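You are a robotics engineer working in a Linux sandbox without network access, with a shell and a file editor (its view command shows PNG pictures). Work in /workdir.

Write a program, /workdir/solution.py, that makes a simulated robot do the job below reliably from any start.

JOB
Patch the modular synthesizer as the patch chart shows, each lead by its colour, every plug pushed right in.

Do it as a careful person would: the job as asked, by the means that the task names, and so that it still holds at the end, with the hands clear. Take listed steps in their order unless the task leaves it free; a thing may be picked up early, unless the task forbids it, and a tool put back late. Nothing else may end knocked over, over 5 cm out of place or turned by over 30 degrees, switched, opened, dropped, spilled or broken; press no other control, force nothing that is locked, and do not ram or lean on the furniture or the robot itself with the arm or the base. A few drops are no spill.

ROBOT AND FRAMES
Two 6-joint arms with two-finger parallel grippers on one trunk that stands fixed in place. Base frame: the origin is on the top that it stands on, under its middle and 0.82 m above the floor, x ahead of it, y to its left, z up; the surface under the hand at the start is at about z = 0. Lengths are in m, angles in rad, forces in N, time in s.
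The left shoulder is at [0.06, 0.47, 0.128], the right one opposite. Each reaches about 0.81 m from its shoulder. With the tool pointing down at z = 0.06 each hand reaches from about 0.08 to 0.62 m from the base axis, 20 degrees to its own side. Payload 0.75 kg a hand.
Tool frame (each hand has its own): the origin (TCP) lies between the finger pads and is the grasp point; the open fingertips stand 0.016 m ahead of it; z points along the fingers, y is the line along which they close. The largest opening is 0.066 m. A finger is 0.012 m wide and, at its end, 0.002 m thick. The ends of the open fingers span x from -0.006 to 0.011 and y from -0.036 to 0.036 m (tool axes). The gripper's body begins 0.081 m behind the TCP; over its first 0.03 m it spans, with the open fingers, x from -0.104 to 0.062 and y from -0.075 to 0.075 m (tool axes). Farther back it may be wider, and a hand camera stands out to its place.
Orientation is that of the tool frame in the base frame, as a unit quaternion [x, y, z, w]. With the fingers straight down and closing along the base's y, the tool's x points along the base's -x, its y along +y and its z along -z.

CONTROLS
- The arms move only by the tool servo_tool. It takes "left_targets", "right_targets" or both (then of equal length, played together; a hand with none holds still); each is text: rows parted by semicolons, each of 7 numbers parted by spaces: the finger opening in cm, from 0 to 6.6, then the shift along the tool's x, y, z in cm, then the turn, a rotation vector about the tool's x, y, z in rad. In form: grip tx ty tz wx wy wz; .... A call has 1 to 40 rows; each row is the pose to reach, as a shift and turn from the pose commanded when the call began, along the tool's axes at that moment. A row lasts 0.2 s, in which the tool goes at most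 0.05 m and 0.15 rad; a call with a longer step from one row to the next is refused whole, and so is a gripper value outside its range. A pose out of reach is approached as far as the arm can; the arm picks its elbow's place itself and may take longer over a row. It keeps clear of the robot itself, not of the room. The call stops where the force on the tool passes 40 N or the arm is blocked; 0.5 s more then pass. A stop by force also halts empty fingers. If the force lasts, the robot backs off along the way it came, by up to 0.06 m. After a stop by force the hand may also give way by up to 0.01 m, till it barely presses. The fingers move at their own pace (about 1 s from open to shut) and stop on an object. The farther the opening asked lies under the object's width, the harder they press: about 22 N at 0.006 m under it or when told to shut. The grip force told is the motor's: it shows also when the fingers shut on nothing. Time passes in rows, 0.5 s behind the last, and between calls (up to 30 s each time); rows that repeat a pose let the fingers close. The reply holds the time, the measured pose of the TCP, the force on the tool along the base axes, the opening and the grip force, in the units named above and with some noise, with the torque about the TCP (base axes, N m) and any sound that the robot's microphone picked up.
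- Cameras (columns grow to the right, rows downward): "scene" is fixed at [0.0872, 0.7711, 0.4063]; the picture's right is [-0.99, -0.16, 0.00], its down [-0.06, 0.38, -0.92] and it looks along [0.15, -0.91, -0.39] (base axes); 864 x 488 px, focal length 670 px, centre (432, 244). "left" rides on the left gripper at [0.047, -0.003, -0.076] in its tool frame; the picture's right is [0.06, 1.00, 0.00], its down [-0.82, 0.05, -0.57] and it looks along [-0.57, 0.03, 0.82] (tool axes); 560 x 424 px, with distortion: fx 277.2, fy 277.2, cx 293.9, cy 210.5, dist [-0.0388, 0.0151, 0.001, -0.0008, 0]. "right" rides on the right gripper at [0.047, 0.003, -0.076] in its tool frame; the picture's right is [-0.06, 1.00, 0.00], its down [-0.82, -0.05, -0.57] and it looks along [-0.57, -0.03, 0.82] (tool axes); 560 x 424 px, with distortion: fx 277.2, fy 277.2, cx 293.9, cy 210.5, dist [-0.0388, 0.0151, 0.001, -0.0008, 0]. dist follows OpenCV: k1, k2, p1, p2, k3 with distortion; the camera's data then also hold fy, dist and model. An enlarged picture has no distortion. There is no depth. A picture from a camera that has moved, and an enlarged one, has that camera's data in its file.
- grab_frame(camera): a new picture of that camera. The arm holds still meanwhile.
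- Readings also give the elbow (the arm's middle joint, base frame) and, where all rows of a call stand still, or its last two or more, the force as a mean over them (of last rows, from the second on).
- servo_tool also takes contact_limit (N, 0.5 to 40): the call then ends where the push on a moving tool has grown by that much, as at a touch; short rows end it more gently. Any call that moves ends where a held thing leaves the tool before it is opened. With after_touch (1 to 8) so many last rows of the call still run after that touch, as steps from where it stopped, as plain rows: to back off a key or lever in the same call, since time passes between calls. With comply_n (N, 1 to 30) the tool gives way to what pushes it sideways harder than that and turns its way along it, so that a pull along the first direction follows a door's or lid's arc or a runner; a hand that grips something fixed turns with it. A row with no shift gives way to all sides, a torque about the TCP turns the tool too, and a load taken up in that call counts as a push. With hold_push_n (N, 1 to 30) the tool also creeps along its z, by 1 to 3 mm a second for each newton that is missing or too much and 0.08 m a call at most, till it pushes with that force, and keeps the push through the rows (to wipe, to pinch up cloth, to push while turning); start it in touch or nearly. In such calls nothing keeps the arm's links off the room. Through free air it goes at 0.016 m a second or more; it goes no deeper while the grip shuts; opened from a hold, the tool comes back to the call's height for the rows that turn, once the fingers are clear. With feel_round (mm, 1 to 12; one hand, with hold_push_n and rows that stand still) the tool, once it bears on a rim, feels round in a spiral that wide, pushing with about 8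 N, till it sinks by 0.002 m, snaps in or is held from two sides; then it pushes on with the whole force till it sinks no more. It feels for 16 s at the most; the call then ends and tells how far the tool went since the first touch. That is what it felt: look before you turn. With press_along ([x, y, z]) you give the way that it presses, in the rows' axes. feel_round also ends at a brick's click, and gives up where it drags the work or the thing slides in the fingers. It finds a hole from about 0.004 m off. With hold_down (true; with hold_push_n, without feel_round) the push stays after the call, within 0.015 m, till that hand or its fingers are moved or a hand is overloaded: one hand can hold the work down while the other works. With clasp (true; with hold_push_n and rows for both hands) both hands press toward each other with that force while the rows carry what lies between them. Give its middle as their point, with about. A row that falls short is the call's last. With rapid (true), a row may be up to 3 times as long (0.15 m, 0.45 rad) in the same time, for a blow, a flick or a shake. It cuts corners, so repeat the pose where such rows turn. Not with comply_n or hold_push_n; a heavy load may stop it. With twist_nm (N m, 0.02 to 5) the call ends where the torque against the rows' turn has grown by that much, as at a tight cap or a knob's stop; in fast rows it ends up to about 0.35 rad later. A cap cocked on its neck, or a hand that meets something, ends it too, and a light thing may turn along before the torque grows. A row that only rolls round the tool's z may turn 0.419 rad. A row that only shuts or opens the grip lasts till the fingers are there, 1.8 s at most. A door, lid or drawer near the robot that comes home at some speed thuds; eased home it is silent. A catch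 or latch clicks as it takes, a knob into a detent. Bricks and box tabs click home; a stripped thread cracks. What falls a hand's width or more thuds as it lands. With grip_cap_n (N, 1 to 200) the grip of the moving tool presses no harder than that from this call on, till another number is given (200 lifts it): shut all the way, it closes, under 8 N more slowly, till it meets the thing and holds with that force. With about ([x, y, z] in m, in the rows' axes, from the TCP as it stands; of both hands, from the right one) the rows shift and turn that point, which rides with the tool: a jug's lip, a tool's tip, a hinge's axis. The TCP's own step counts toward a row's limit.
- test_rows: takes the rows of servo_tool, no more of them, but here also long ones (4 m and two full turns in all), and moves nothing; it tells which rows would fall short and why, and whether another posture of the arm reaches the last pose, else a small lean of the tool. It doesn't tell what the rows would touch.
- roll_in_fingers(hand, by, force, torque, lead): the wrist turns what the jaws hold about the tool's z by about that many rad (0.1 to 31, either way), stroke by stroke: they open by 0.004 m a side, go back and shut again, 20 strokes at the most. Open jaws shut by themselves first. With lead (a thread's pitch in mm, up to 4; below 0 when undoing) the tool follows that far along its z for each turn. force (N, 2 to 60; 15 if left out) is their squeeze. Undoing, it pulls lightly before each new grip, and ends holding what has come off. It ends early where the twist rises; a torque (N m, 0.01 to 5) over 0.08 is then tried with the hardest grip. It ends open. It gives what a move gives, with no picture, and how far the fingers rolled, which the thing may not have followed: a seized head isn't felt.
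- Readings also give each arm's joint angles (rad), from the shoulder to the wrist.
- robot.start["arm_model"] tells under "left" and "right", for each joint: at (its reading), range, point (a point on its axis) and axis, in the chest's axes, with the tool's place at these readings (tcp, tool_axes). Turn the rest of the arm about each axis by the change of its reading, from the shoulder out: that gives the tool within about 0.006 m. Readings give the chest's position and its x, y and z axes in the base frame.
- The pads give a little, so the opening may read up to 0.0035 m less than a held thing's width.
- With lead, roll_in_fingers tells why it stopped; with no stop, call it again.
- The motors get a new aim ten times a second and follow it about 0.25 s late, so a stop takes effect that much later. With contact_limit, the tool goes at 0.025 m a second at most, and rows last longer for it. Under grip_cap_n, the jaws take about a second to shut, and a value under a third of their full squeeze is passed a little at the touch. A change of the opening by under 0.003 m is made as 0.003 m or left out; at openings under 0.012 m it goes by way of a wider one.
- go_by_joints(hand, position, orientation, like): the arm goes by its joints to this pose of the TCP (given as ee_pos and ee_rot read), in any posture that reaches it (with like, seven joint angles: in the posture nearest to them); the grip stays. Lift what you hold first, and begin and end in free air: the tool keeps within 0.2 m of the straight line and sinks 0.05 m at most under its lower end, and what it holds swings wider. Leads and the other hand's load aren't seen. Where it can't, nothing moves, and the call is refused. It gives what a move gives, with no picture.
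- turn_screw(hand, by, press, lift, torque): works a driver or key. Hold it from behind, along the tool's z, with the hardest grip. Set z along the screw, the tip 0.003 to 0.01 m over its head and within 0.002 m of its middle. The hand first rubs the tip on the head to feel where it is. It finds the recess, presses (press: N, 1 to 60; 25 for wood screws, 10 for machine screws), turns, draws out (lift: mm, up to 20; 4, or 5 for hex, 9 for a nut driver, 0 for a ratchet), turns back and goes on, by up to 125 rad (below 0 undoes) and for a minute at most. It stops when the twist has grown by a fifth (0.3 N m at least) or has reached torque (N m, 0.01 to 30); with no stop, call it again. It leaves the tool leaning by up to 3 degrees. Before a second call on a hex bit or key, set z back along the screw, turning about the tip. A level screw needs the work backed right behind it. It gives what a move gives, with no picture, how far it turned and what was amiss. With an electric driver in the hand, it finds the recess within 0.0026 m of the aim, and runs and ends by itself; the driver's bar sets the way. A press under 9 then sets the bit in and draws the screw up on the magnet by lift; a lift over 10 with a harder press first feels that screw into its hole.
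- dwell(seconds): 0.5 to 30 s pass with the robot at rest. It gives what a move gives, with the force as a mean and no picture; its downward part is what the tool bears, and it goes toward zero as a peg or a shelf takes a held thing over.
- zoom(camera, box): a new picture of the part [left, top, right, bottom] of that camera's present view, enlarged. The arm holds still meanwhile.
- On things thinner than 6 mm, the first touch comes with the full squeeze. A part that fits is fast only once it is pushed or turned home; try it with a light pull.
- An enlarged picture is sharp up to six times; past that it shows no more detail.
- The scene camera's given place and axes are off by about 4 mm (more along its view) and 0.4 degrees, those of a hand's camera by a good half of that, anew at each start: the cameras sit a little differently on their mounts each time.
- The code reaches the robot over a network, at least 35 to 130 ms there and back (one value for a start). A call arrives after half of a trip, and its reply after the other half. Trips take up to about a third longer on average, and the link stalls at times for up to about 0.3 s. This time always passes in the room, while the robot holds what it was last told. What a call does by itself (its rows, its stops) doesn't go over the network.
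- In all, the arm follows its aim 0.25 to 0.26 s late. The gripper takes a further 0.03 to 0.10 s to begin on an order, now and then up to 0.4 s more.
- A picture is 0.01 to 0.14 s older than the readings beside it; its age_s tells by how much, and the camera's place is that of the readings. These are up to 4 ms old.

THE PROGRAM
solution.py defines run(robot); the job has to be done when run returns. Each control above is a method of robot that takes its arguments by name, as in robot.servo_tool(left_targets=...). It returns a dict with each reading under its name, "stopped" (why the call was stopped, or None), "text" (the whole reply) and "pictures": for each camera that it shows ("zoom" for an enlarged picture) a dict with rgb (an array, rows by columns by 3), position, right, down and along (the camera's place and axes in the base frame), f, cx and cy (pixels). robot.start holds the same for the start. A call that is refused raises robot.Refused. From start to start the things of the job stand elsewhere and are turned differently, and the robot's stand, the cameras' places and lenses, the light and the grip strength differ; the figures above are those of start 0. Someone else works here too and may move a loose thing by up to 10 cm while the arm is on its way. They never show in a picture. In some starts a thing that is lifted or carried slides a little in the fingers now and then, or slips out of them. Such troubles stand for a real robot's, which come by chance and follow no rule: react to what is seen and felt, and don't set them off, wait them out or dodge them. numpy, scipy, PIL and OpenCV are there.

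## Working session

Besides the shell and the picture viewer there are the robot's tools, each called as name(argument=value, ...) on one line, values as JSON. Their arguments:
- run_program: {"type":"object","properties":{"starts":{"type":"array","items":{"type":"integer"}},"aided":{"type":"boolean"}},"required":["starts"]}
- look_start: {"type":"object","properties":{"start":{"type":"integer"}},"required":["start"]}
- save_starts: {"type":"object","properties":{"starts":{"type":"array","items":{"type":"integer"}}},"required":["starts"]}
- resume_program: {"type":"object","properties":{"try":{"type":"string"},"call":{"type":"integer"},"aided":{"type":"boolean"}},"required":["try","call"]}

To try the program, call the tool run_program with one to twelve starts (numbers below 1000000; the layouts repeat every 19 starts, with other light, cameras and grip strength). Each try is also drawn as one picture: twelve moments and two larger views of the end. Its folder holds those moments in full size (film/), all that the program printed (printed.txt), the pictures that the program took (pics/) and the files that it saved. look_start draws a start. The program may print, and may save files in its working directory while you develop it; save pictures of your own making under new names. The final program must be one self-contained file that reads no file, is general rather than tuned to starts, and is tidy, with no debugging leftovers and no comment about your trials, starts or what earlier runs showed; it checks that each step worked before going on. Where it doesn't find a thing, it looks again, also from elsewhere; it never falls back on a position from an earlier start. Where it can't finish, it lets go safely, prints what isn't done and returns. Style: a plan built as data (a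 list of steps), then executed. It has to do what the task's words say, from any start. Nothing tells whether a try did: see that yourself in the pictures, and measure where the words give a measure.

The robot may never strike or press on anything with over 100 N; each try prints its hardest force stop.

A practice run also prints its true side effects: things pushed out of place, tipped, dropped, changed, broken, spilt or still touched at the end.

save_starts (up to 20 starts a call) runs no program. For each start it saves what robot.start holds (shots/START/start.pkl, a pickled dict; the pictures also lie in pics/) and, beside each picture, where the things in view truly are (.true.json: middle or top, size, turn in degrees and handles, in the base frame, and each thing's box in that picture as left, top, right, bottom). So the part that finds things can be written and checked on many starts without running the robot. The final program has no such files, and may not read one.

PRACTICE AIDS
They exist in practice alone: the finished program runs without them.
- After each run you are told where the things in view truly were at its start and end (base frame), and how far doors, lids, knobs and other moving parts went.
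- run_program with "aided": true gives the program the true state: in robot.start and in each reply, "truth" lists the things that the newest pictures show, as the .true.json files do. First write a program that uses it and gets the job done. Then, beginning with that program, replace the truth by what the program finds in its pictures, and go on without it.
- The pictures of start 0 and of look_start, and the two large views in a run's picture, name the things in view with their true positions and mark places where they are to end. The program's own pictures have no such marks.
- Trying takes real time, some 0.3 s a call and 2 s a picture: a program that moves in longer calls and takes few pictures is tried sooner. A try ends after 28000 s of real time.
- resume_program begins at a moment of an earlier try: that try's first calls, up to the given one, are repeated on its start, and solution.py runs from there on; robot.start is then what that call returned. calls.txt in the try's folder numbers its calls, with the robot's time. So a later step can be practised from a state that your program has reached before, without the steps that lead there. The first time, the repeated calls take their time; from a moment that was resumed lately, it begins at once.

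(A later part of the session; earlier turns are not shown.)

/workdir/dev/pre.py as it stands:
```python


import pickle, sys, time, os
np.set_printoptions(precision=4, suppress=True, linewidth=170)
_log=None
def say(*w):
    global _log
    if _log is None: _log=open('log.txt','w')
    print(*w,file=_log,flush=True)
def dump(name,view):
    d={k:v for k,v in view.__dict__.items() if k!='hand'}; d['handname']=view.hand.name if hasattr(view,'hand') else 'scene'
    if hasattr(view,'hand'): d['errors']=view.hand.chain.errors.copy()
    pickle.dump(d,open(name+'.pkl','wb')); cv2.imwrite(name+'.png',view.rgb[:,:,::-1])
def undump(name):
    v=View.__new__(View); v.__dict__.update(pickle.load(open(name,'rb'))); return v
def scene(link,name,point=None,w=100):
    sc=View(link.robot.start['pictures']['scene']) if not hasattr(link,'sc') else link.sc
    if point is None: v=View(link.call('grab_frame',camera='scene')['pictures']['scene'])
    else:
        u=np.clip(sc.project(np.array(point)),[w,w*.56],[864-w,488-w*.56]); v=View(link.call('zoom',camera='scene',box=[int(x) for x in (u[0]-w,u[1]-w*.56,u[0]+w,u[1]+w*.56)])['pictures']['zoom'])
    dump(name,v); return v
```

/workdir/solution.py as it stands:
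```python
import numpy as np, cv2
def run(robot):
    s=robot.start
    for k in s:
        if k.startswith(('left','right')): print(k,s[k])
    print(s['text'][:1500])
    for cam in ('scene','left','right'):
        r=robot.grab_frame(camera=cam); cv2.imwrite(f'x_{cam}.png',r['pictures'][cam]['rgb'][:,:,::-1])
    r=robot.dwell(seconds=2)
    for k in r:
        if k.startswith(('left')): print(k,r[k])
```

```bash
cd /workdir; ls; wc -l src/*.py; cat dev/build.sh; cat dev/wrap.py; cat dev/ed.py; cat dev/lib.py
```

```text
dev
pics
runs
shots
solution.py
src
src_021
src_025
src_027
src_033
start0
tmp
   436 src/a_base.py
   275 src/b_panel.py
    60 src/c_solids.py
   228 src/d_plug.py
    64 src/d_plug2.py
    71 src/e_chart.py
   433 src/f_room.py
   763 src/g_job.py
  2330 total
#!/bin/bash
# usage: build.sh STEPS [RESUME] 
cd /workdir; (cat src/*.py dev/wrap.py; echo "STEPS=${1:-99}; RESUME='${2}'; SCENE=${SCENE:-1}") > solution.py; python3 -c "import ast;ast.parse(open('solution.py').read())"


import pickle, sys, time, os, traceback
np.set_printoptions(precision=3, suppress=True, linewidth=200)
_log=None; _n=[0,0]; _job=[None]; _print=say
def log(*w):
    global _log
    if _log is None: _log=open('log.txt','w')
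    j=_job[0]; print((' '.join(map(str,(f"[{_n[0]} {j.link.state['t']:.0f}s]" if j else '',*w)))).replace('np.float64','').replace('array','').replace('np.','').replace('([','[').replace('])',']').replace('  ',' ').replace(' ,',',').replace(', ',','),file=_log,flush=True)
def say(*w):
    log('SAY',*w); _print(*w)
def dump(name,view,png=False):
    d={k:v for k,v in view.__dict__.items() if k not in('hand','chroma','light','tint','ground','free')}; d['handname']=view.hand.name if hasattr(view,'hand') else 'scene'
    d['rgb']=cv2.imencode('.jpg',view.rgb[:,:,::-1],[cv2.IMWRITE_JPEG_QUALITY,97,cv2.IMWRITE_JPEG_SAMPLING_FACTOR,0x111111])[1]
    pickle.dump(d,open(name+'.pkl','wb'))
def mm(x): return np.round(np.asarray(x)*1000,1)
def desc(h): return f"{mm(h[0])}{np.round(np.degrees([np.arctan2(h[1][0],h[1][2]),h[1][1]]))}"
_call=Link.call
def call(self,control,**a):
    r=_call(self,control,**a); _n[0]+=1
    ex=[l for l in r['text'].split('\n') if not l.startswith(('t:','left_','right_','chest','left joints','right joints'))]
    if r.get('stopped') or (control=='servo_tool' and any(k in r['text'] for k in('out of reach','thud','click','sound'))): log('REPLY',r.get('stopped'),ex)
    return r
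Link.call=call
_look=Hand.look
def look(self,*a):
    v=_look(self,*a); _n[1]+=1; v.n=_n[1]; dump(f'v{v.n:03d}',v); return v
Hand.look=look
def scene(job,tag):
    if not SCENE: return
    sc=View(job.scene0); u=np.clip(sc.project(job.panel.centre+[0,0,.05]),[230,130],[864-230,488-130])
    v=job.link.call('zoom',camera='scene',box=[int(x) for x in (u[0]-230,u[1]-130,u[0]+230,u[1]+130)])['pictures']['zoom']
    cv2.imwrite(f's{_n[0]:04d}_{tag}.jpg',v['rgb'][:,:,::-1])
def _mark(views,colour,fit,guess):
    for v in views: v.fit=fit; v.colour=colour; v.guess=guess; dump(f'v{v.n:03d}',v)
_measure=measure_plug
def measure_plug(views,colour,guess):
    p=_measure(views,colour,guess)
    q=None if p is None else fit_plug(views,colour,p,(.001,.001,.02),.001)[1][0]
    log('  measure',[v.n for v in views],None if p is None else (mm(p[0]),np.round(p[1],2),'d',mm(p[0]-guess[0]),np.round(q,2)))
    _mark(views,colour,p or guess,guess); return p
_mpin=measure_pin
def measure_pin(views,colour,guess):
    p,s=_mpin(views,colour,guess); q=fit_plug(views,colour,p,(.001,.001,.02),.001,True)[1]
    log('  pin',[v.n for v in views],s,'dtip',mm(p[0]+PIN*p[1]-guess[0]-PIN*guess[1]),np.round(q[0],1),np.round(q[2],1),'shift',[None if v.shift is None else mm(v.shift[:2]) for v in views][:2])
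    _mark(views,colour,p,guess); return p,s
_mseat=measure_seat
def measure_seat(views,colour,place):
    h=_mseat(views,colour,place); log('  seat',name_of(colour),[v.n for v in views],h and mm(h)); _mark(views,colour,(place+(h or 0)*UP,-UP),(place,-UP)); return h
_trace=trace_cord
def trace_cord(views,colour,*a,**k):
    c,s=_trace(views,colour,*a,**k); log('  trace',name_of(colour),[v.n for v in views],len(a),round(s,2),'zmax',mm(c[:,2].max()),'mid',mm(c[len(c)//2]).round())
    for v in views: v.cords=dict(getattr(v,'cords',{}),**{name_of(colour):c}); dump(f'v{v.n:03d}',v)
    return c,s
_search=search_plugs
def search_plugs(views,colour,near,within,*a):
    r=_search(views,colour,near,within,*a); im=[likeness(v,colour) for v in views]
    log('  search',name_of(colour),[v.n for v in views],[(mm(p[0]).round().tolist(),np.round(p[1],1).tolist(),round(float(plug_scores(views,im,middle_of(p)[None],p[1][None])[0]),2)) for p in r]); return r
def traced(name,after=None,shot=False):
    f=getattr(Job,name)
    def g(self,*a,**k):
        if not after: log(name,*[getattr(x,'name',x) for x in a if isinstance(x,(Hand,Lead)) or (isinstance(x,tuple) and isinstance(x[0],int))])
        r=f(self,*a,**k)
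        if after: log('  '+name,after(self,a,r))
        if shot: scene(self,name)
        return r
    setattr(Job,name,g)
for _m in('calibrate','read_chart','find_leads','survey','locate','press_again','lay_down','recover','plug_in','inspect','examine','pull_free','tidy'): traced(_m)
for _m in('pick_up','hand_over','set_plug'): traced(_m,shot=True)
traced('dress')
traced('close_on',lambda s,a,r:(a[0].name,desc(a[1]),'w',a[0].read('width'),'at',mm(a[0].pose()[0]),'z',np.round(a[0].pose()[1][:,2],2),'err',mm(a[0].pose()[0]-a[2][0])))
traced('sight_pin',lambda s,a,r:(a[0].name,desc(a[0].hold)))
traced('pull_cord',lambda s,a,r:r is not None and mm(r),shot=True)
traced('draw_out',shot=True)
_sg=Hand.set_grip
def sg(self,o,**k):
    w0=(self.read('width'),self.read('grasp_force')); _sg(self,o,**k)
    if o<.01 and sys._getframe(1).f_code.co_name=='pull_cord': log('  cord width',self.name,self.read('width'),self.read('grasp_force'),mm(self.pose()[0]),np.round(self.pose()[1][:,2],2))
    if o>.01 and sys._getframe(1).f_code.co_name=='pull_cord': log('  cord end',w0)
Hand.set_grip=sg
_route=Room.route
def route(self,hand,goal):
    p=_route(self,hand,goal)
    if p is None: log('  no route',hand.name)
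    else:
        pose=hand.chain.true_pose(p); b=brush(pose,hand.opening(),self.cords_for(hand),0.03); st=0 if hand.hold is None else self.stretch(to_world(pose,hand.hold)).max()
        if b.max()>0.9 or st>.2: log('  route',hand.name,sys._getframe(2).f_code.co_name,len(p),'brush',[(i,round(x,1)) for i,x in enumerate(b) if x>.9][:8],'stretch',round(st,3))
    return p
Room.route=route
_sink=Hand.sink
def sink(self,depth,tip):
    f=lambda:(lambda a,b:mm(a+b@tip))(*self.pose()); a=f(); _sink(self,depth,tip); log('  sink',a,f())
Hand.sink=sink
_pg=Room.plan_grasp
def pg(self,hand,plug,c):
    g=_pg(self,hand,plug,c); log('  grasp',hand.name,g and (round(g.cost,1),desc(g.hold),g.opening),{k:round(v,1) for k,v in c.items()}); return g
Room.plan_grasp=pg
traced('stray',lambda s,a,r:mm(r))
_miss=Hand.miss; _ms=[]
def miss(self,*a):
    m=_miss(self,*a); c=sys._getframe(1).f_code.co_name
    if c=='close_on' or (c=='settle' and sys._getframe(2).f_code.co_name=='close_on'):
        if not _ms or norm(_ms[-1]-m)>1e-6: _ms.append(m)
        if c=='close_on':
            if norm(m)>.0015: log('  miss',self.name,mm(m))
            _ms.clear()
    return m
Hand.miss=miss
traced('enter',lambda s,a,r:(r,mm(s.height(*a)),a[0].read('contact_force'),'x',np.round(a[2][:,0],2)))
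traced('push',lambda s,a,r:(mm(s.height(*a[:3])),a[0].read('contact_force')))
traced('place_panel',lambda s,a,r:(r,mm(s.panel.stand)))
_say0=say
def say(*w):
    e=sys.exc_info()[1]
    if e is not None and not isinstance(e,Trouble): log(traceback.format_exc())
    _say0(*w)
def save(job,k):
    link=job.link; robot=link.robot; link.robot=None; st=link.state; link.state={k:v for k,v in st.items() if k!='pictures'}
    pickle.dump(({k:v for k,v in job.__dict__.items() if k not in('hands','link','room','leads','panel')}|{'panel':job.panel.stand,'readings':link.state},
        [{k:v for k,v in h.__dict__.items() if k not in('link','other','chain','lens')}|{'errors':h.chain.errors} for h in job.hands],
        [l.__dict__ for l in job.leads],None,_n,None),open(f'state{k:02d}.pkl','wb'))
    link.robot=robot; link.state=st; log('STATE',k,'call',_n[0])
def load(robot,f):
    d,hs,ls,pl,n,_=pickle.load(open(f,'rb'))
    class R: pass
    r=R(); r.start=d['start0']; job=Job(r); job.link.robot=robot; job.link.state=robot.start; job.__dict__.update(d); job.panel=Panel(*job.panel)
    for h,x in zip(job.hands,hs): h.chain.errors=x.pop('errors'); h.__dict__.update(x)
    job.leads=[Lead(l['colour'],*l['jacks']) for l in ls]
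    for a,l in zip(job.leads,ls): a.__dict__.update(l)
    if pl is not None: job.plugged=set(pl)
    _n[:]=n; job.refurnish(); return job
def steps(job,k):
    for _ in range(ROUNDS):
        if not job.undone(): break
        for step in job.patch_steps():
            if step[0]=='plug_in':
                if k: save(job,k)
                if k>=STEPS: return
                k+=1
            execute(job,[step])
    execute(job,[('withdraw',)]); save(job,k+1); _print('undone',[(l.name,j) for l,j in job.undone()])
def run(robot):
    try:
        if RESUME:
            job=_job[0]=load(robot,RESUME); k=int(RESUME[-6:-4])
            if 'experiment' in globals(): return experiment(job)
        else:
            job=_job[0]=Job(robot); job.start0=robot.start; job.scene0=robot.start['pictures']['scene']; k=0
            assert all(any(execute(job,[(s,)]) for _ in range(ROUNDS)) for s in ("calibrate","read_chart","find_leads"))
            log('panel',job.panel.stand,'white',[h.white for h in job.hands],'chart',job.chart[[0,2,4,6]].tolist()); log([(l.name,np.round(abs(l.colour),2),l.place,len(l.loose)) for l in job.leads]); save(job,0)
        steps(job,k)
    except Exception:
        log(traceback.format_exc()); print(traceback.format_exc()[-600:])
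A,B,C,D,E_,F,G=['/workdir/src/'+n for n in ('a_base.py','b_panel.py','c_solids.py','d_plug.py','e_chart.py','f_room.py','g_job.py')]
W='/workdir/dev/wrap.py'
def sub(f,a,b):
    s=open(f).read(); assert s.count(a)==1,(f,a,s.count(a)); open(f,'w').write(s.replace(a,b))
def cut(f,a,b,new):
    """replace from the start of a up to the start of b"""
    s=open(f).read(); assert s.count(a)==1,(f,a,s.count(a)); i=s.index(a); j=s.index(b,i+1) if b else len(s); open(f,'w').write(s[:i]+new+s[j:])
import glob,os
for _f in sorted(glob.glob('/workdir/src/*.py')): exec(open(_f).read().replace('__name__','"x"'))
exec(open('/workdir/dev/pre.py').read())
say=print
def mm(x): return np.round(np.asarray(x)*1000,1)
def desc(h): return f"{mm(h[0])}{np.round(np.degrees([np.arctan2(h[1][0],h[1][2]),h[1][1]]))}"
def lastrun(): return sorted(glob.glob('/workdir/runs/0*'))[-1]
def rect(v,o,ea,eb,ra,rb,step,tick):
    a=np.arange(ra[0],ra[1],step); b=np.arange(rb[0],rb[1],step)
    im=v.sample(v.rgb,o+a[None,:,None]*ea+b[:,None,None]*eb)[:,:,::-1].copy()
    im=(255*(im/255.)**.6).astype(np.uint8); ov=im.copy()
    for k in range(int(np.ceil(ra[0]/tick)),int(ra[1]/tick)+1):
        x=int(round((k*tick-ra[0])/step)); cv2.line(ov,(x,0),(x,len(b)),(0,255,255) if k==0 else (255,255,0),1); cv2.putText(im,f'{k*tick*1000:.0f}',(x+1,12),0,.35,(0,0,255),1)
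    for k in range(int(np.ceil(rb[0]/tick)),int(rb[1]/tick)+1):
        y=int(round((k*tick-rb[0])/step)); cv2.line(ov,(0,y),(len(a),y),(0,255,255) if k==0 else (255,255,0),1); cv2.putText(im,f'{k*tick*1000:.0f}',(1,y-1),0,.35,(0,0,255),1)
    return cv2.addWeighted(im,.75,ov,.25,0)
def tile(ims,cols,name='/workdir/tmp/m.png'):
    h=max(i.shape[0] for i in ims); w=max(i.shape[1] for i in ims)
    ims=[np.pad(i,((0,h-i.shape[0]+2),(0,w-i.shape[1]+2),(0,0))) for i in ims]
    ims+=[np.zeros_like(ims[0])]*(-len(ims)%cols)
    cv2.imwrite(name,np.vstack([np.hstack(ims[i:i+cols]) for i in range(0,len(ims),cols)]))
def draw_plug(v,plug,im=None,col=(0,255,255)):
    im=(255*(v.rgb[:,:,::-1]/255.)**.7).astype(np.uint8) if im is None else im
    pts,w=outline(plug,v.place); seen=in_sight(v,pts)
    for u,s in zip(v.project(pts),seen): cv2.circle(im,tuple((u*16).astype(int)),20,col if s else (0,0,255),-1,cv2.LINE_AA,4)
    a,b=v.project(np.array([plug[0],plug[0]+PIN*plug[1]])); cv2.line(im,tuple((a*16).astype(int)),tuple((b*16).astype(int)),(0,255,0),1,cv2.LINE_AA,4)
    return im
def white_of(v,P):
    px=[v.sample(v.rgb.astype(np.float32),(P.jack(k)+np.array([[[0,.012,0],[0,-.012,0]]])))[0] for k in P.rings(v)]
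    return np.median(np.vstack(px),0)

def undump(name):
    v=View.__new__(View); v.__dict__.update(pickle.load(open(name,'rb')))
    if v.rgb.ndim<3: v.rgb=cv2.imdecode(v.rgb,1)[:,:,::-1].copy()
    return v
def V(run,n): return undump(glob.glob(f'/workdir/runs/{run}*/v{n:03d}.pkl')[0])
def offline(run,k):
    src=''.join(open(f).read() for f in sorted(glob.glob('/workdir/src/*.py')))
    d,hs,ls,pl,n,_=pickle.load(open(glob.glob(f'/workdir/runs/{run}*/state{k:02d}.pkl')[0],'rb'))
    class R: pass
    r=R(); r.start=d['start0']; job=Job(r); job.__dict__.update(d); job.panel=Panel(*job.panel)
    for h,x in zip(job.hands,hs): h.chain.errors=x.pop('errors'); h.__dict__.update(x)
    job.leads=[Lead(l['colour'],*l['jacks']) for l in ls]
    for a,l in zip(job.leads,ls): a.__dict__.update(l)
    if pl is not None: job.plugged=set(pl)
    if 'readings' in d: job.link.state=d['readings']
    job.refurnish(); return job
def draw_cords(v,im):
    for name,c in getattr(v,'cords',{}).items():
        col=cv2.cvtColor(np.uint8([[[HUES[name]/2,255,150]]]),cv2.COLOR_HSV2BGR)[0,0].tolist()
        for u in v.project(c[::2]): cv2.circle(im,tuple((u*16).astype(int)),26,(255,255,255),-1,cv2.LINE_AA,4); cv2.circle(im,tuple((u*16).astype(int)),16,col,-1,cv2.LINE_AA,4)
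    return im
```

```bash
cd /workdir; cat src/a_base.py
```

```text
"""Patch a modular synthesizer as its patch chart shows.

The panel's jacks serve as the target on which both arms and their cameras are calibrated.
Each plug is picked up where it lies and passed between the hands until one holds it upright.
That hand sets it over its jack and pushes it home while the other hand's camera watches.
"""
import collections
import copy
import functools
import itertools

import cv2
import numpy as np
from scipy import ndimage
from scipy.spatial import ConvexHull, cKDTree
from scipy.spatial.distance import cdist
from scipy.spatial.transform import Rotation

HANDS = ("left", "right")
X, Y, UP = np.eye(3)

# The synthesizer, in its own frame: origin in the middle of the panel, x towards the knobs.
PANEL_Z = 0.054
MAT_Z = 0.008
HALF_CASE = np.array([0.075, 0.154])
JACKS = {(c, r): np.array([0.0145 - 0.034 * r, 0.12 - 0.048 * c, 0.0])
         for c in range(6) for r in range(3)}
GRID = np.array(list(JACKS.values()))
KNOBS = np.array([[0.061, 0.12 - 0.048 * c, 0.006] for c in range(6)])
RING_RADIUS = 0.0056


class Trouble(Exception):
    """A step did not work out."""


def say(*words):
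    print(*words, flush=True)


# ---------------------------------------------------------------- geometry
# Most of these work on single vectors and rotations as well as on stacks of them.

def unit(v):
    v = np.asarray(v, float)
    return v / (np.linalg.norm(v, axis=-1, keepdims=True) + 1e-12)


def norm(v):
    return np.linalg.norm(v, axis=-1)


def dot(u, v):
    return np.sum(u * v, axis=-1)


def apply(rot, v):
    return (rot @ np.asarray(v)[..., None])[..., 0]


def undo(rot):
    return np.swapaxes(rot, -1, -2)


def turn(vector):
    return cv2.Rodrigues(np.asarray(vector, float))[0]


def turn_of(matrix):
    return Rotation.from_matrix(matrix).as_rotvec()


def spin(axis, angle):
    x, y, z = axis
    cross, angle = np.array([[0, -z, y], [z, 0, -x], [-y, x, 0]]), np.asarray(angle)[..., None, None]
    return np.eye(3) + np.sin(angle) * cross + (1 - np.cos(angle)) * (cross @ cross)


def wrap(angle):
    return (angle + np.pi) % (2 * np.pi) - np.pi


def angle_about(axis, u, v):
    return np.arctan2(np.cross(u, v) @ axis, dot(u, v) - (u @ axis) * (v @ axis))


def tool_axes(heading, pitch=0.0, roll=0.0):
    """Fingers down with the tool's x along `heading`, then pitched about y and rolled about x."""
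    return spin(UP, heading) @ np.diag([1.0, -1.0, -1.0]) @ spin(Y, pitch) @ spin(X, roll)


def beyond(value, limit):
    return np.maximum(value - limit, 0.0)


def gauss_newton(residuals, x, steps, rounds):
    """Least squares with a numerical Jacobian; returns the solution and its information matrix."""
    x = np.array(x, float)
    for _ in range(rounds):
        e = residuals(x)
        jac = np.array([(residuals(x + d) - e) / h for d, h in zip(np.diag(steps), steps)]).T
        info = jac.T @ jac
        x -= np.linalg.solve(info, jac.T @ e)
    return x, info


class View:
    """A picture with the place and the axes (right, down, along) of its camera."""

    def __init__(self, picture, place=None, axes=None):
        told = np.array([picture[k] for k in ("right", "down", "along")], float).T
        self.told_place = np.array(picture["position"], float)
        self.told_axes = Rotation.from_matrix(told).as_matrix()
        self.place = self.told_place if place is None else place
        self.axes = self.told_axes if axes is None else axes
        self.rgb = np.asarray(picture["rgb"])
        self.size = np.array(self.rgb.shape[1::-1])
        self.focal = np.array([picture["f"], picture.get("fy", picture["f"])], float)
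        self.centre = np.array([picture["cx"], picture["cy"]], float) - 0.5
        self.dist = np.array(picture.get("dist", np.zeros(5)), float)

    def project(self, points, place=None, axes=None):
        d = (points - (self.place if place is None else place)) @ (self.axes if axes is None else axes)
        x, y = np.moveaxis(d[..., :2] / np.maximum(d[..., 2:], 1e-4), -1, 0)
        k1, k2, p1, p2, k3 = self.dist
        r = np.minimum(x * x + y * y, 3.0)
        g = 1 + r * (k1 + r * (k2 + r * k3))
        bent = [x * g + 2 * p1 * x * y + p2 * (r + 2 * np.minimum(x * x, 3.0)),
                y * g + 2 * p2 * x * y + p1 * (r + 2 * np.minimum(y * y, 3.0))]
        return np.stack(bent, -1) * self.focal + self.centre

    def rays(self, pixels):
        flat = ((np.asarray(pixels, float) - self.centre) / self.focal).reshape(-1, 1, 2)
        flat = cv2.undistortPoints(flat, np.eye(3), self.dist)[:, 0]
        return unit(np.c_[flat, np.ones(len(flat))] @ self.axes.T)

    def on_level(self, pixels, z):
        rays = self.rays(pixels)
        return self.place + rays * ((z - self.place[2]) / np.minimum(rays[:, 2:], -1e-3))

    def shows(self, pixels, margin=0):
        return np.all((pixels >= margin) & (pixels <= self.size - 1 - margin), axis=-1)

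    def sample(self, image, points):
        """The image's values where an (m, n, 3) array of points falls; zero outside."""
        pixels = np.clip(self.project(points), -1e4, 1e4).astype(np.float32)
        return cv2.remap(image, pixels[..., 0], pixels[..., 1], cv2.INTER_LINEAR)

    def grey(self):
        return self.rgb.astype(np.float32).mean(2)


def level_map(centre, axes, half, step):
    """Points of a level raster about `centre`; rows run along the first axis."""
    a, b = (np.arange(-round(h / step), round(h / step) + 1) * step for h in half)
    return centre + a[:, None, None] * axes[:, 0] + b[None, :, None] * axes[:, 1]


# ---------------------------------------------------------------- the arms

class Chain:
    """One arm's kinematics, and the errors between its readings and the truth.

    The errors are six joint offsets, the shift and tilt of the arm's foot, and the shift and
    turn of the camera on its mount.
    """
    SPREAD = np.array([0.05] * 6 + [0.005] * 3 + [0.01] * 2 + [0.002] * 3 + [0.003] * 3)
    WAIST_AT_TRUNK, STRAIGHT_ELBOW = 1.335, 0.196

    def __init__(self, start, hand):
        model = start["arm_model"][hand]
        chest, origin = np.array(start["chest axes"], float).T, np.array(start["chest position"])
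        moving = [i for i, axis in enumerate(model["axis"]) if norm(axis) > 0.5]
        self.moving = moving
        self.at = np.array(model["at"])[moving]
        self.low, self.high = np.array(model["range"])[moving].T
        self.points = np.array(model["point"])[moving] @ chest.T + origin
        self.axes = unit(np.array(model["axis"])[moving] @ chest.T)
        self.tcp = chest @ model["tcp"] + origin
        self.tool = Rotation.from_matrix(chest @ np.array(model["tool_axes"]).T).as_matrix()
        self.shoulder = self.points[1]
        self.errors = np.zeros(len(self.SPREAD))

    def links(self, q):
        """The TCP, the tool's axes and the joints' places as the readings would give them."""
        rot, shift, joints = np.eye(3), np.zeros(np.shape(q)[:-1] + (3,)), []
        for axis, point, angle in zip(self.axes, self.points, (q - self.at).T):
            joints.append(rot @ point + shift)
            rot = rot @ spin(axis, angle)
            shift = joints[-1] - rot @ point
        return rot @ self.tcp + shift, rot @ self.tool, joints

    def read_pose(self, q):
        return self.links(q)[:2]

    def read_joints(self, p, rot):
        """The joint angles (elbow up, wrist bent forward) for a pose; NaN if out of reach."""
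        a, (_, shoulder, elbow, _, wrist, _) = self.axes, self.points
        change = rot @ self.tool.T
        goal = p + change @ (wrist - self.tcp) - shoulder
        upper, fore = elbow - shoulder, wrist - elbow
        bend = (dot(goal, goal) - upper @ upper - fore @ fore) / (2 * norm(upper) * norm(fore))
        now = angle_about(a[2], upper, fore)
        t2 = np.sign(now) * np.arccos(np.where(np.abs(bend) <= 1, bend, np.nan)) - now
        t0 = angle_about(a[0], wrist - shoulder, goal)
        t1 = angle_about(a[1], upper + spin(a[2], t2) @ fore, apply(spin(a[0], -t0), goal))
        rest = undo(spin(a[0], t0) @ spin(a[1], t1) @ spin(a[2], t2)) @ change
        last = rest @ a[5]
        t4 = np.arccos(np.clip(last @ a[3], -1, 1)) - self.at[4]
        t3 = angle_about(a[3], spin(a[4], t4) @ a[5], last)
        rest = undo(spin(a[3], t3) @ spin(a[4], t4)) @ rest
        t5 = angle_about(a[5], a[4], rest @ a[4])
        return wrap(self.at + np.stack([t0, t1, t2, t3, t4, t5], -1))

    def true_pose(self, q, errors=None):
        e = self.errors if errors is None else errors
        p, rot = self.read_pose(q + e[:6])
        tilt = turn([e[9], e[10], 0.0])
        return self.shoulder + (p - self.shoulder) @ tilt.T + e[6:9], tilt @ rot

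    def true_joints(self, p, rot):
        """The readings at which the tool truly has this pose; NaN if out of reach."""
        e = self.errors
        tilt = turn([e[9], e[10], 0.0])
        return wrap(self.read_joints(self.shoulder + (p - e[6:9] - self.shoulder) @ tilt, tilt.T @ rot) - e[:6])

    def true_camera(self, q, place, axes, errors=None):
        """Where a hand camera truly is whose place and axes are told so at the readings q."""
        e = self.errors if errors is None else errors
        (p0, r0), (p, rot) = self.read_pose(q), self.true_pose(q, e)
        return p + rot @ (r0.T @ (place - p0) + e[11:14]), rot @ turn(e[14:17]) @ r0.T @ axes

    def jacobian(self, q, point):
        """How a point of the tool frame moves with each joint."""
        p, rot = self.true_pose(q + 1e-5 * np.eye(7, 6))
        places = p + rot @ point
        return (places[:6] - places[6]).T / 1e-5

    def forearm(self, q):
        """Points along the forearm and the wrist."""
        p, _, joints = self.links(q)
        elbow, wrist = joints[2], joints[4]
        return np.stack([elbow + s * (wrist - elbow) for s in (0.2, 0.4, 0.6, 0.8, 1)] + [0.8 * wrist + 0.2 * p], -2)

    def upper_arm(self, q):
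        elbow = self.links(q)[2][2]
        return np.stack([self.shoulder + s * (elbow - self.shoulder) for s in np.linspace(0.15, 0.9, 6)], -2)

    def room(self, q):
        """How far the arm is from its stops, a stretched elbow, a straight wrist and the trunk."""
        limits = [(q - self.low).min(-1), (self.high - q).min(-1), q[..., 2] - self.STRAIGHT_ELBOW - 0.16,
                  q[..., 4] - 0.2, 4 * (self.WAIST_AT_TRUNK - q[..., 0])]
        return np.nan_to_num(np.min(limits, 0), nan=-1.0)


class Hand:
    """Moves one arm in true coordinates.

    Friction makes every joint stop short of its command.  The command therefore leads the goal
    by a sag and half a dead band for each joint, which are learnt from move to move.
    """
    HALF_BAND = np.array([0.002, 0.019, 0.007, 0.004, 0.005, 0.003])

    def __init__(self, link, name):
        self.link, self.name = link, name
        self.chain = Chain(link.state, name)
        self.grip = min(link.state[name + "_width"], 0.066)
        self.command = self.read_pose()
        self.lead = np.c_[np.zeros(6), self.HALF_BAND]
        self.doubt = np.array([np.diag([h, h / 3]) ** 2 for h in self.HALF_BAND])
        self.way = np.zeros(6)
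        self.white, self.other, self.hold, self.parked = np.ones(3), None, None, None
        self.balked = []
        self.lens = View(link.state["pictures"][name])
        p, rot = self.read_pose()
        self.mount = rot.T @ (self.lens.told_place - p), rot.T @ self.lens.told_axes

    def read(self, what):
        return self.link.state[f"{self.name}_{what}"]

    def read_pose(self):
        return np.array(self.read("ee_pos")), Rotation.from_quat(self.read("ee_rot")).as_matrix()

    def joints(self):
        told = np.array(self.read("joint angles"))[self.chain.moving]
        fine = self.chain.read_joints(*self.read_pose())
        return fine if np.abs(fine - told).max() < 0.02 else told

    def pose(self):
        return self.chain.true_pose(self.joints())

    def opening(self):
        return round(self.read("width"), 3)

    def grips_plug(self):
        """Whether the fingers are shut on something as thick as a plug's pin or barrel."""
        return self.grip == 0.0 and 0.0008 < self.read("width") < 0.0115

    def camera_at(self, p, rot):
        e = self.chain.errors
        return p + rot @ (self.mount[0] + e[11:14]), rot @ turn(e[14:17]) @ self.mount[1]

    def servo(self, poses, pace=0.04):
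        """Go through some poses, given like the readings, by at most `pace` a row."""
        steps = [self.command]
        for p, rot in poses:
            p0, r0 = steps[-1]
            twist = turn_of(r0.T @ rot)
            count = int(max(norm(p - p0) / pace, norm(twist) / 0.14)) + 1
            steps += [(p0 + (p - p0) * i / count, r0 @ turn(twist * i / count)) for i in range(1, count + 1)]
        for i in range(1, len(steps), 21):
            self.send(steps[i:i + 21])

    def send(self, poses):
        p0, r0 = self.command
        rows = [np.r_[100 * self.grip, 100 * r0.T @ (p - p0), turn_of(r0.T @ rot)] for p, rot in poses]
        text = "; ".join(" ".join(f"{x:.5f}" for x in row) for row in rows)
        reply = self.link.call("servo_tool", **{self.name + "_targets": text})
        self.command = poses[-1]
        stopped = reply["stopped"] or ("out of reach" if "out of reach" in reply["text"] else None)
        if self.joints()[2] < self.chain.STRAIGHT_ELBOW - 0.03:
            stopped = "its elbow bent the wrong way"
        if stopped:
            self.take_up_command()
            raise Trouble(f"the {self.name} hand was stopped: {stopped}")

    def take_up_command(self):
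        """Give the present pose as an absolute command, so that the command is known again and the elbow is up."""
        self.command, self.way = self.read_pose(), np.zeros(6)
        p, rot = self.chain.read_pose(self.joints() + self.lead[:, 0])
        like, elbow = list(self.read("joint angles")), self.chain.moving[2]
        like[elbow] = max(like[elbow], 0.8)
        try:
            self.link.call("go_by_joints", hand=self.name, position=list(p), like=like,
                           orientation=list(Rotation.from_matrix(rot).as_quat()))
            self.command = p, rot
        except Trouble:
            self.doubt[:, 0, 0] += (2 * self.HALF_BAND) ** 2

        self.grip = opening
        self.servo([self.command] * 2)

    def follow(self, path, pace=0.03):
        """Follow a path of joint readings."""
        q, before, poses = self.joints(), self.joints(), []
        for goal in path:
            self.way = np.where(np.abs(goal - q) > 0.0007, np.sign(goal - q), self.way)
            q = np.where(np.abs(goal - q) > 0.0007, goal, q)
            poses.append(self.chain.read_pose(goal + self.lead[:, 0] + self.lead[:, 1] * self.way))
        self.servo(poses + poses[-1:], pace)
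        self.learn(path[-1] - self.joints(), np.abs(path[-1] - before).max())

    def rest(self):
        """Put the command in the middle of the dead bands, so that the arm doesn't creep."""
        self.way = np.zeros(6)
        self.servo([self.chain.read_pose(self.joints() + self.lead[:, 0])])

    def sink(self, depth, point):
        """Lower a point of the tool by the shoulder alone.  The other joints rest, lest they slip."""
        q = self.joints()
        rate = -1 / self.chain.jacobian(q, point)[2, 1]
        self.way = np.eye(6)[1] * np.sign(rate)
        steps = [0.0] + [self.lead[1, 1] + abs(rate) * depth * share for share in (0.0, 0.3, 0.6, 1.0, 1.0)]
        self.servo([self.chain.read_pose(q + self.lead[:, 0] + self.way * step) for step in steps])

    def learn(self, short, travel):
        for j, h in enumerate(self.HALF_BAND):
            self.doubt[j] += np.diag([0.0007 ** 2 + min(travel, 1.0) * (h / 2) ** 2, min(travel, 1.0) * (h / 6) ** 2])
            seen = np.array([1.0, self.way[j]])
            gain = self.doubt[j] @ seen / (seen @ self.doubt[j] @ seen + 0.0015 ** 2)
            self.lead[j] += gain * np.clip(short[j], -3 * h - 0.01, 3 * h + 0.01)
            self.lead[j, 1] = np.clip(self.lead[j, 1], 0.3 * h, 1.6 * h)
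            self.doubt[j] -= np.outer(gain, seen @ self.doubt[j])

    def move(self, p, rot, pace=0.03):
        """Go a short way in a straight line."""
        p0, r0 = self.pose()
        twist = turn_of(r0.T @ rot)
        shares = np.linspace(0, 1, int(max(norm(p - p0) / (0.9 * pace), norm(twist) / 0.11)) + 2)[1:]
        path = self.chain.true_joints(p0 + shares[:, None] * (p - p0), r0 @ spin(unit(twist), shares * norm(twist)))
        if self.chain.room(path).min() < min(0.0, self.chain.room(self.joints())) - 0.02:
            raise Trouble(f"the {self.name} hand can't reach {np.round(p, 3)}")
        self.follow(path, pace)

    def miss(self, p, rot, point):
        """How far a point of the tool frame is from where the pose (p, rot) has it."""
        now, axes = self.pose()
        return now + axes @ point - p - rot @ point

    def settle(self, p, rot, within, point, tries):
        """Correct the pose until a point of the tool frame is that near its goal."""
        for _ in range(tries):
            if np.abs(self.miss(p, rot, point)).max() > within:
                self.move(p, rot)

    def look(self, point=None, width=None):
        """A picture of the hand's camera: whole, or enlarged to `width` metres about `point`."""
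        if point is None:
            view = View(self.link.call("grab_frame", camera=self.name)["pictures"][self.name])
        else:
            place, axes = self.camera_at(*self.pose())
            size = self.lens.size
            half = np.clip(width / norm(point - place) * self.lens.focal[0] / size[0], 0.17, 1.0) * size / 2
            middle = np.clip(self.lens.project(point, place, axes), half, size - half)
            box = [int(round(x)) for x in np.r_[middle - half, middle + half]]
            view = View(self.link.call("zoom", camera=self.name, box=box)["pictures"]["zoom"])
        view.hand, view.joints, view.opening, view.white = self, self.joints(), self.read("width"), self.white
        view.place, view.axes = self.chain.true_camera(view.joints, view.told_place, view.told_axes)
        view.tool_axes = view.axes @ self.camera_at(np.zeros(3), np.eye(3))[1].T
        view.tcp = view.place - self.camera_at(np.zeros(3), view.tool_axes)[0]
        view.hands = [((view.tcp, view.tool_axes), self.opening()), (self.other.pose(), self.other.opening())]
        return view

    def imagine(self, q, opening, other):
        """The view from a posture, without a picture; `other` is the other hand's posture and opening."""
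        view, pose = copy.copy(self.lens), self.chain.true_pose(q)
        view.place, view.axes = self.camera_at(*pose)
        view.hands = [(pose, opening), (self.other.chain.true_pose(other[0]), other[1])]
        return view


class Link:
    """Calls the robot and keeps its latest readings."""

    def __init__(self, robot):
        self.robot, self.state = robot, robot.start

    def call(self, control, **arguments):
        try:
            reply = getattr(self.robot, control)(**arguments)
        except self.robot.Refused as refusal:
            raise Trouble(f"{control} was refused: {refusal}") from refusal
        if "left_ee_pos" in reply:
            self.state = reply
        return reply
```

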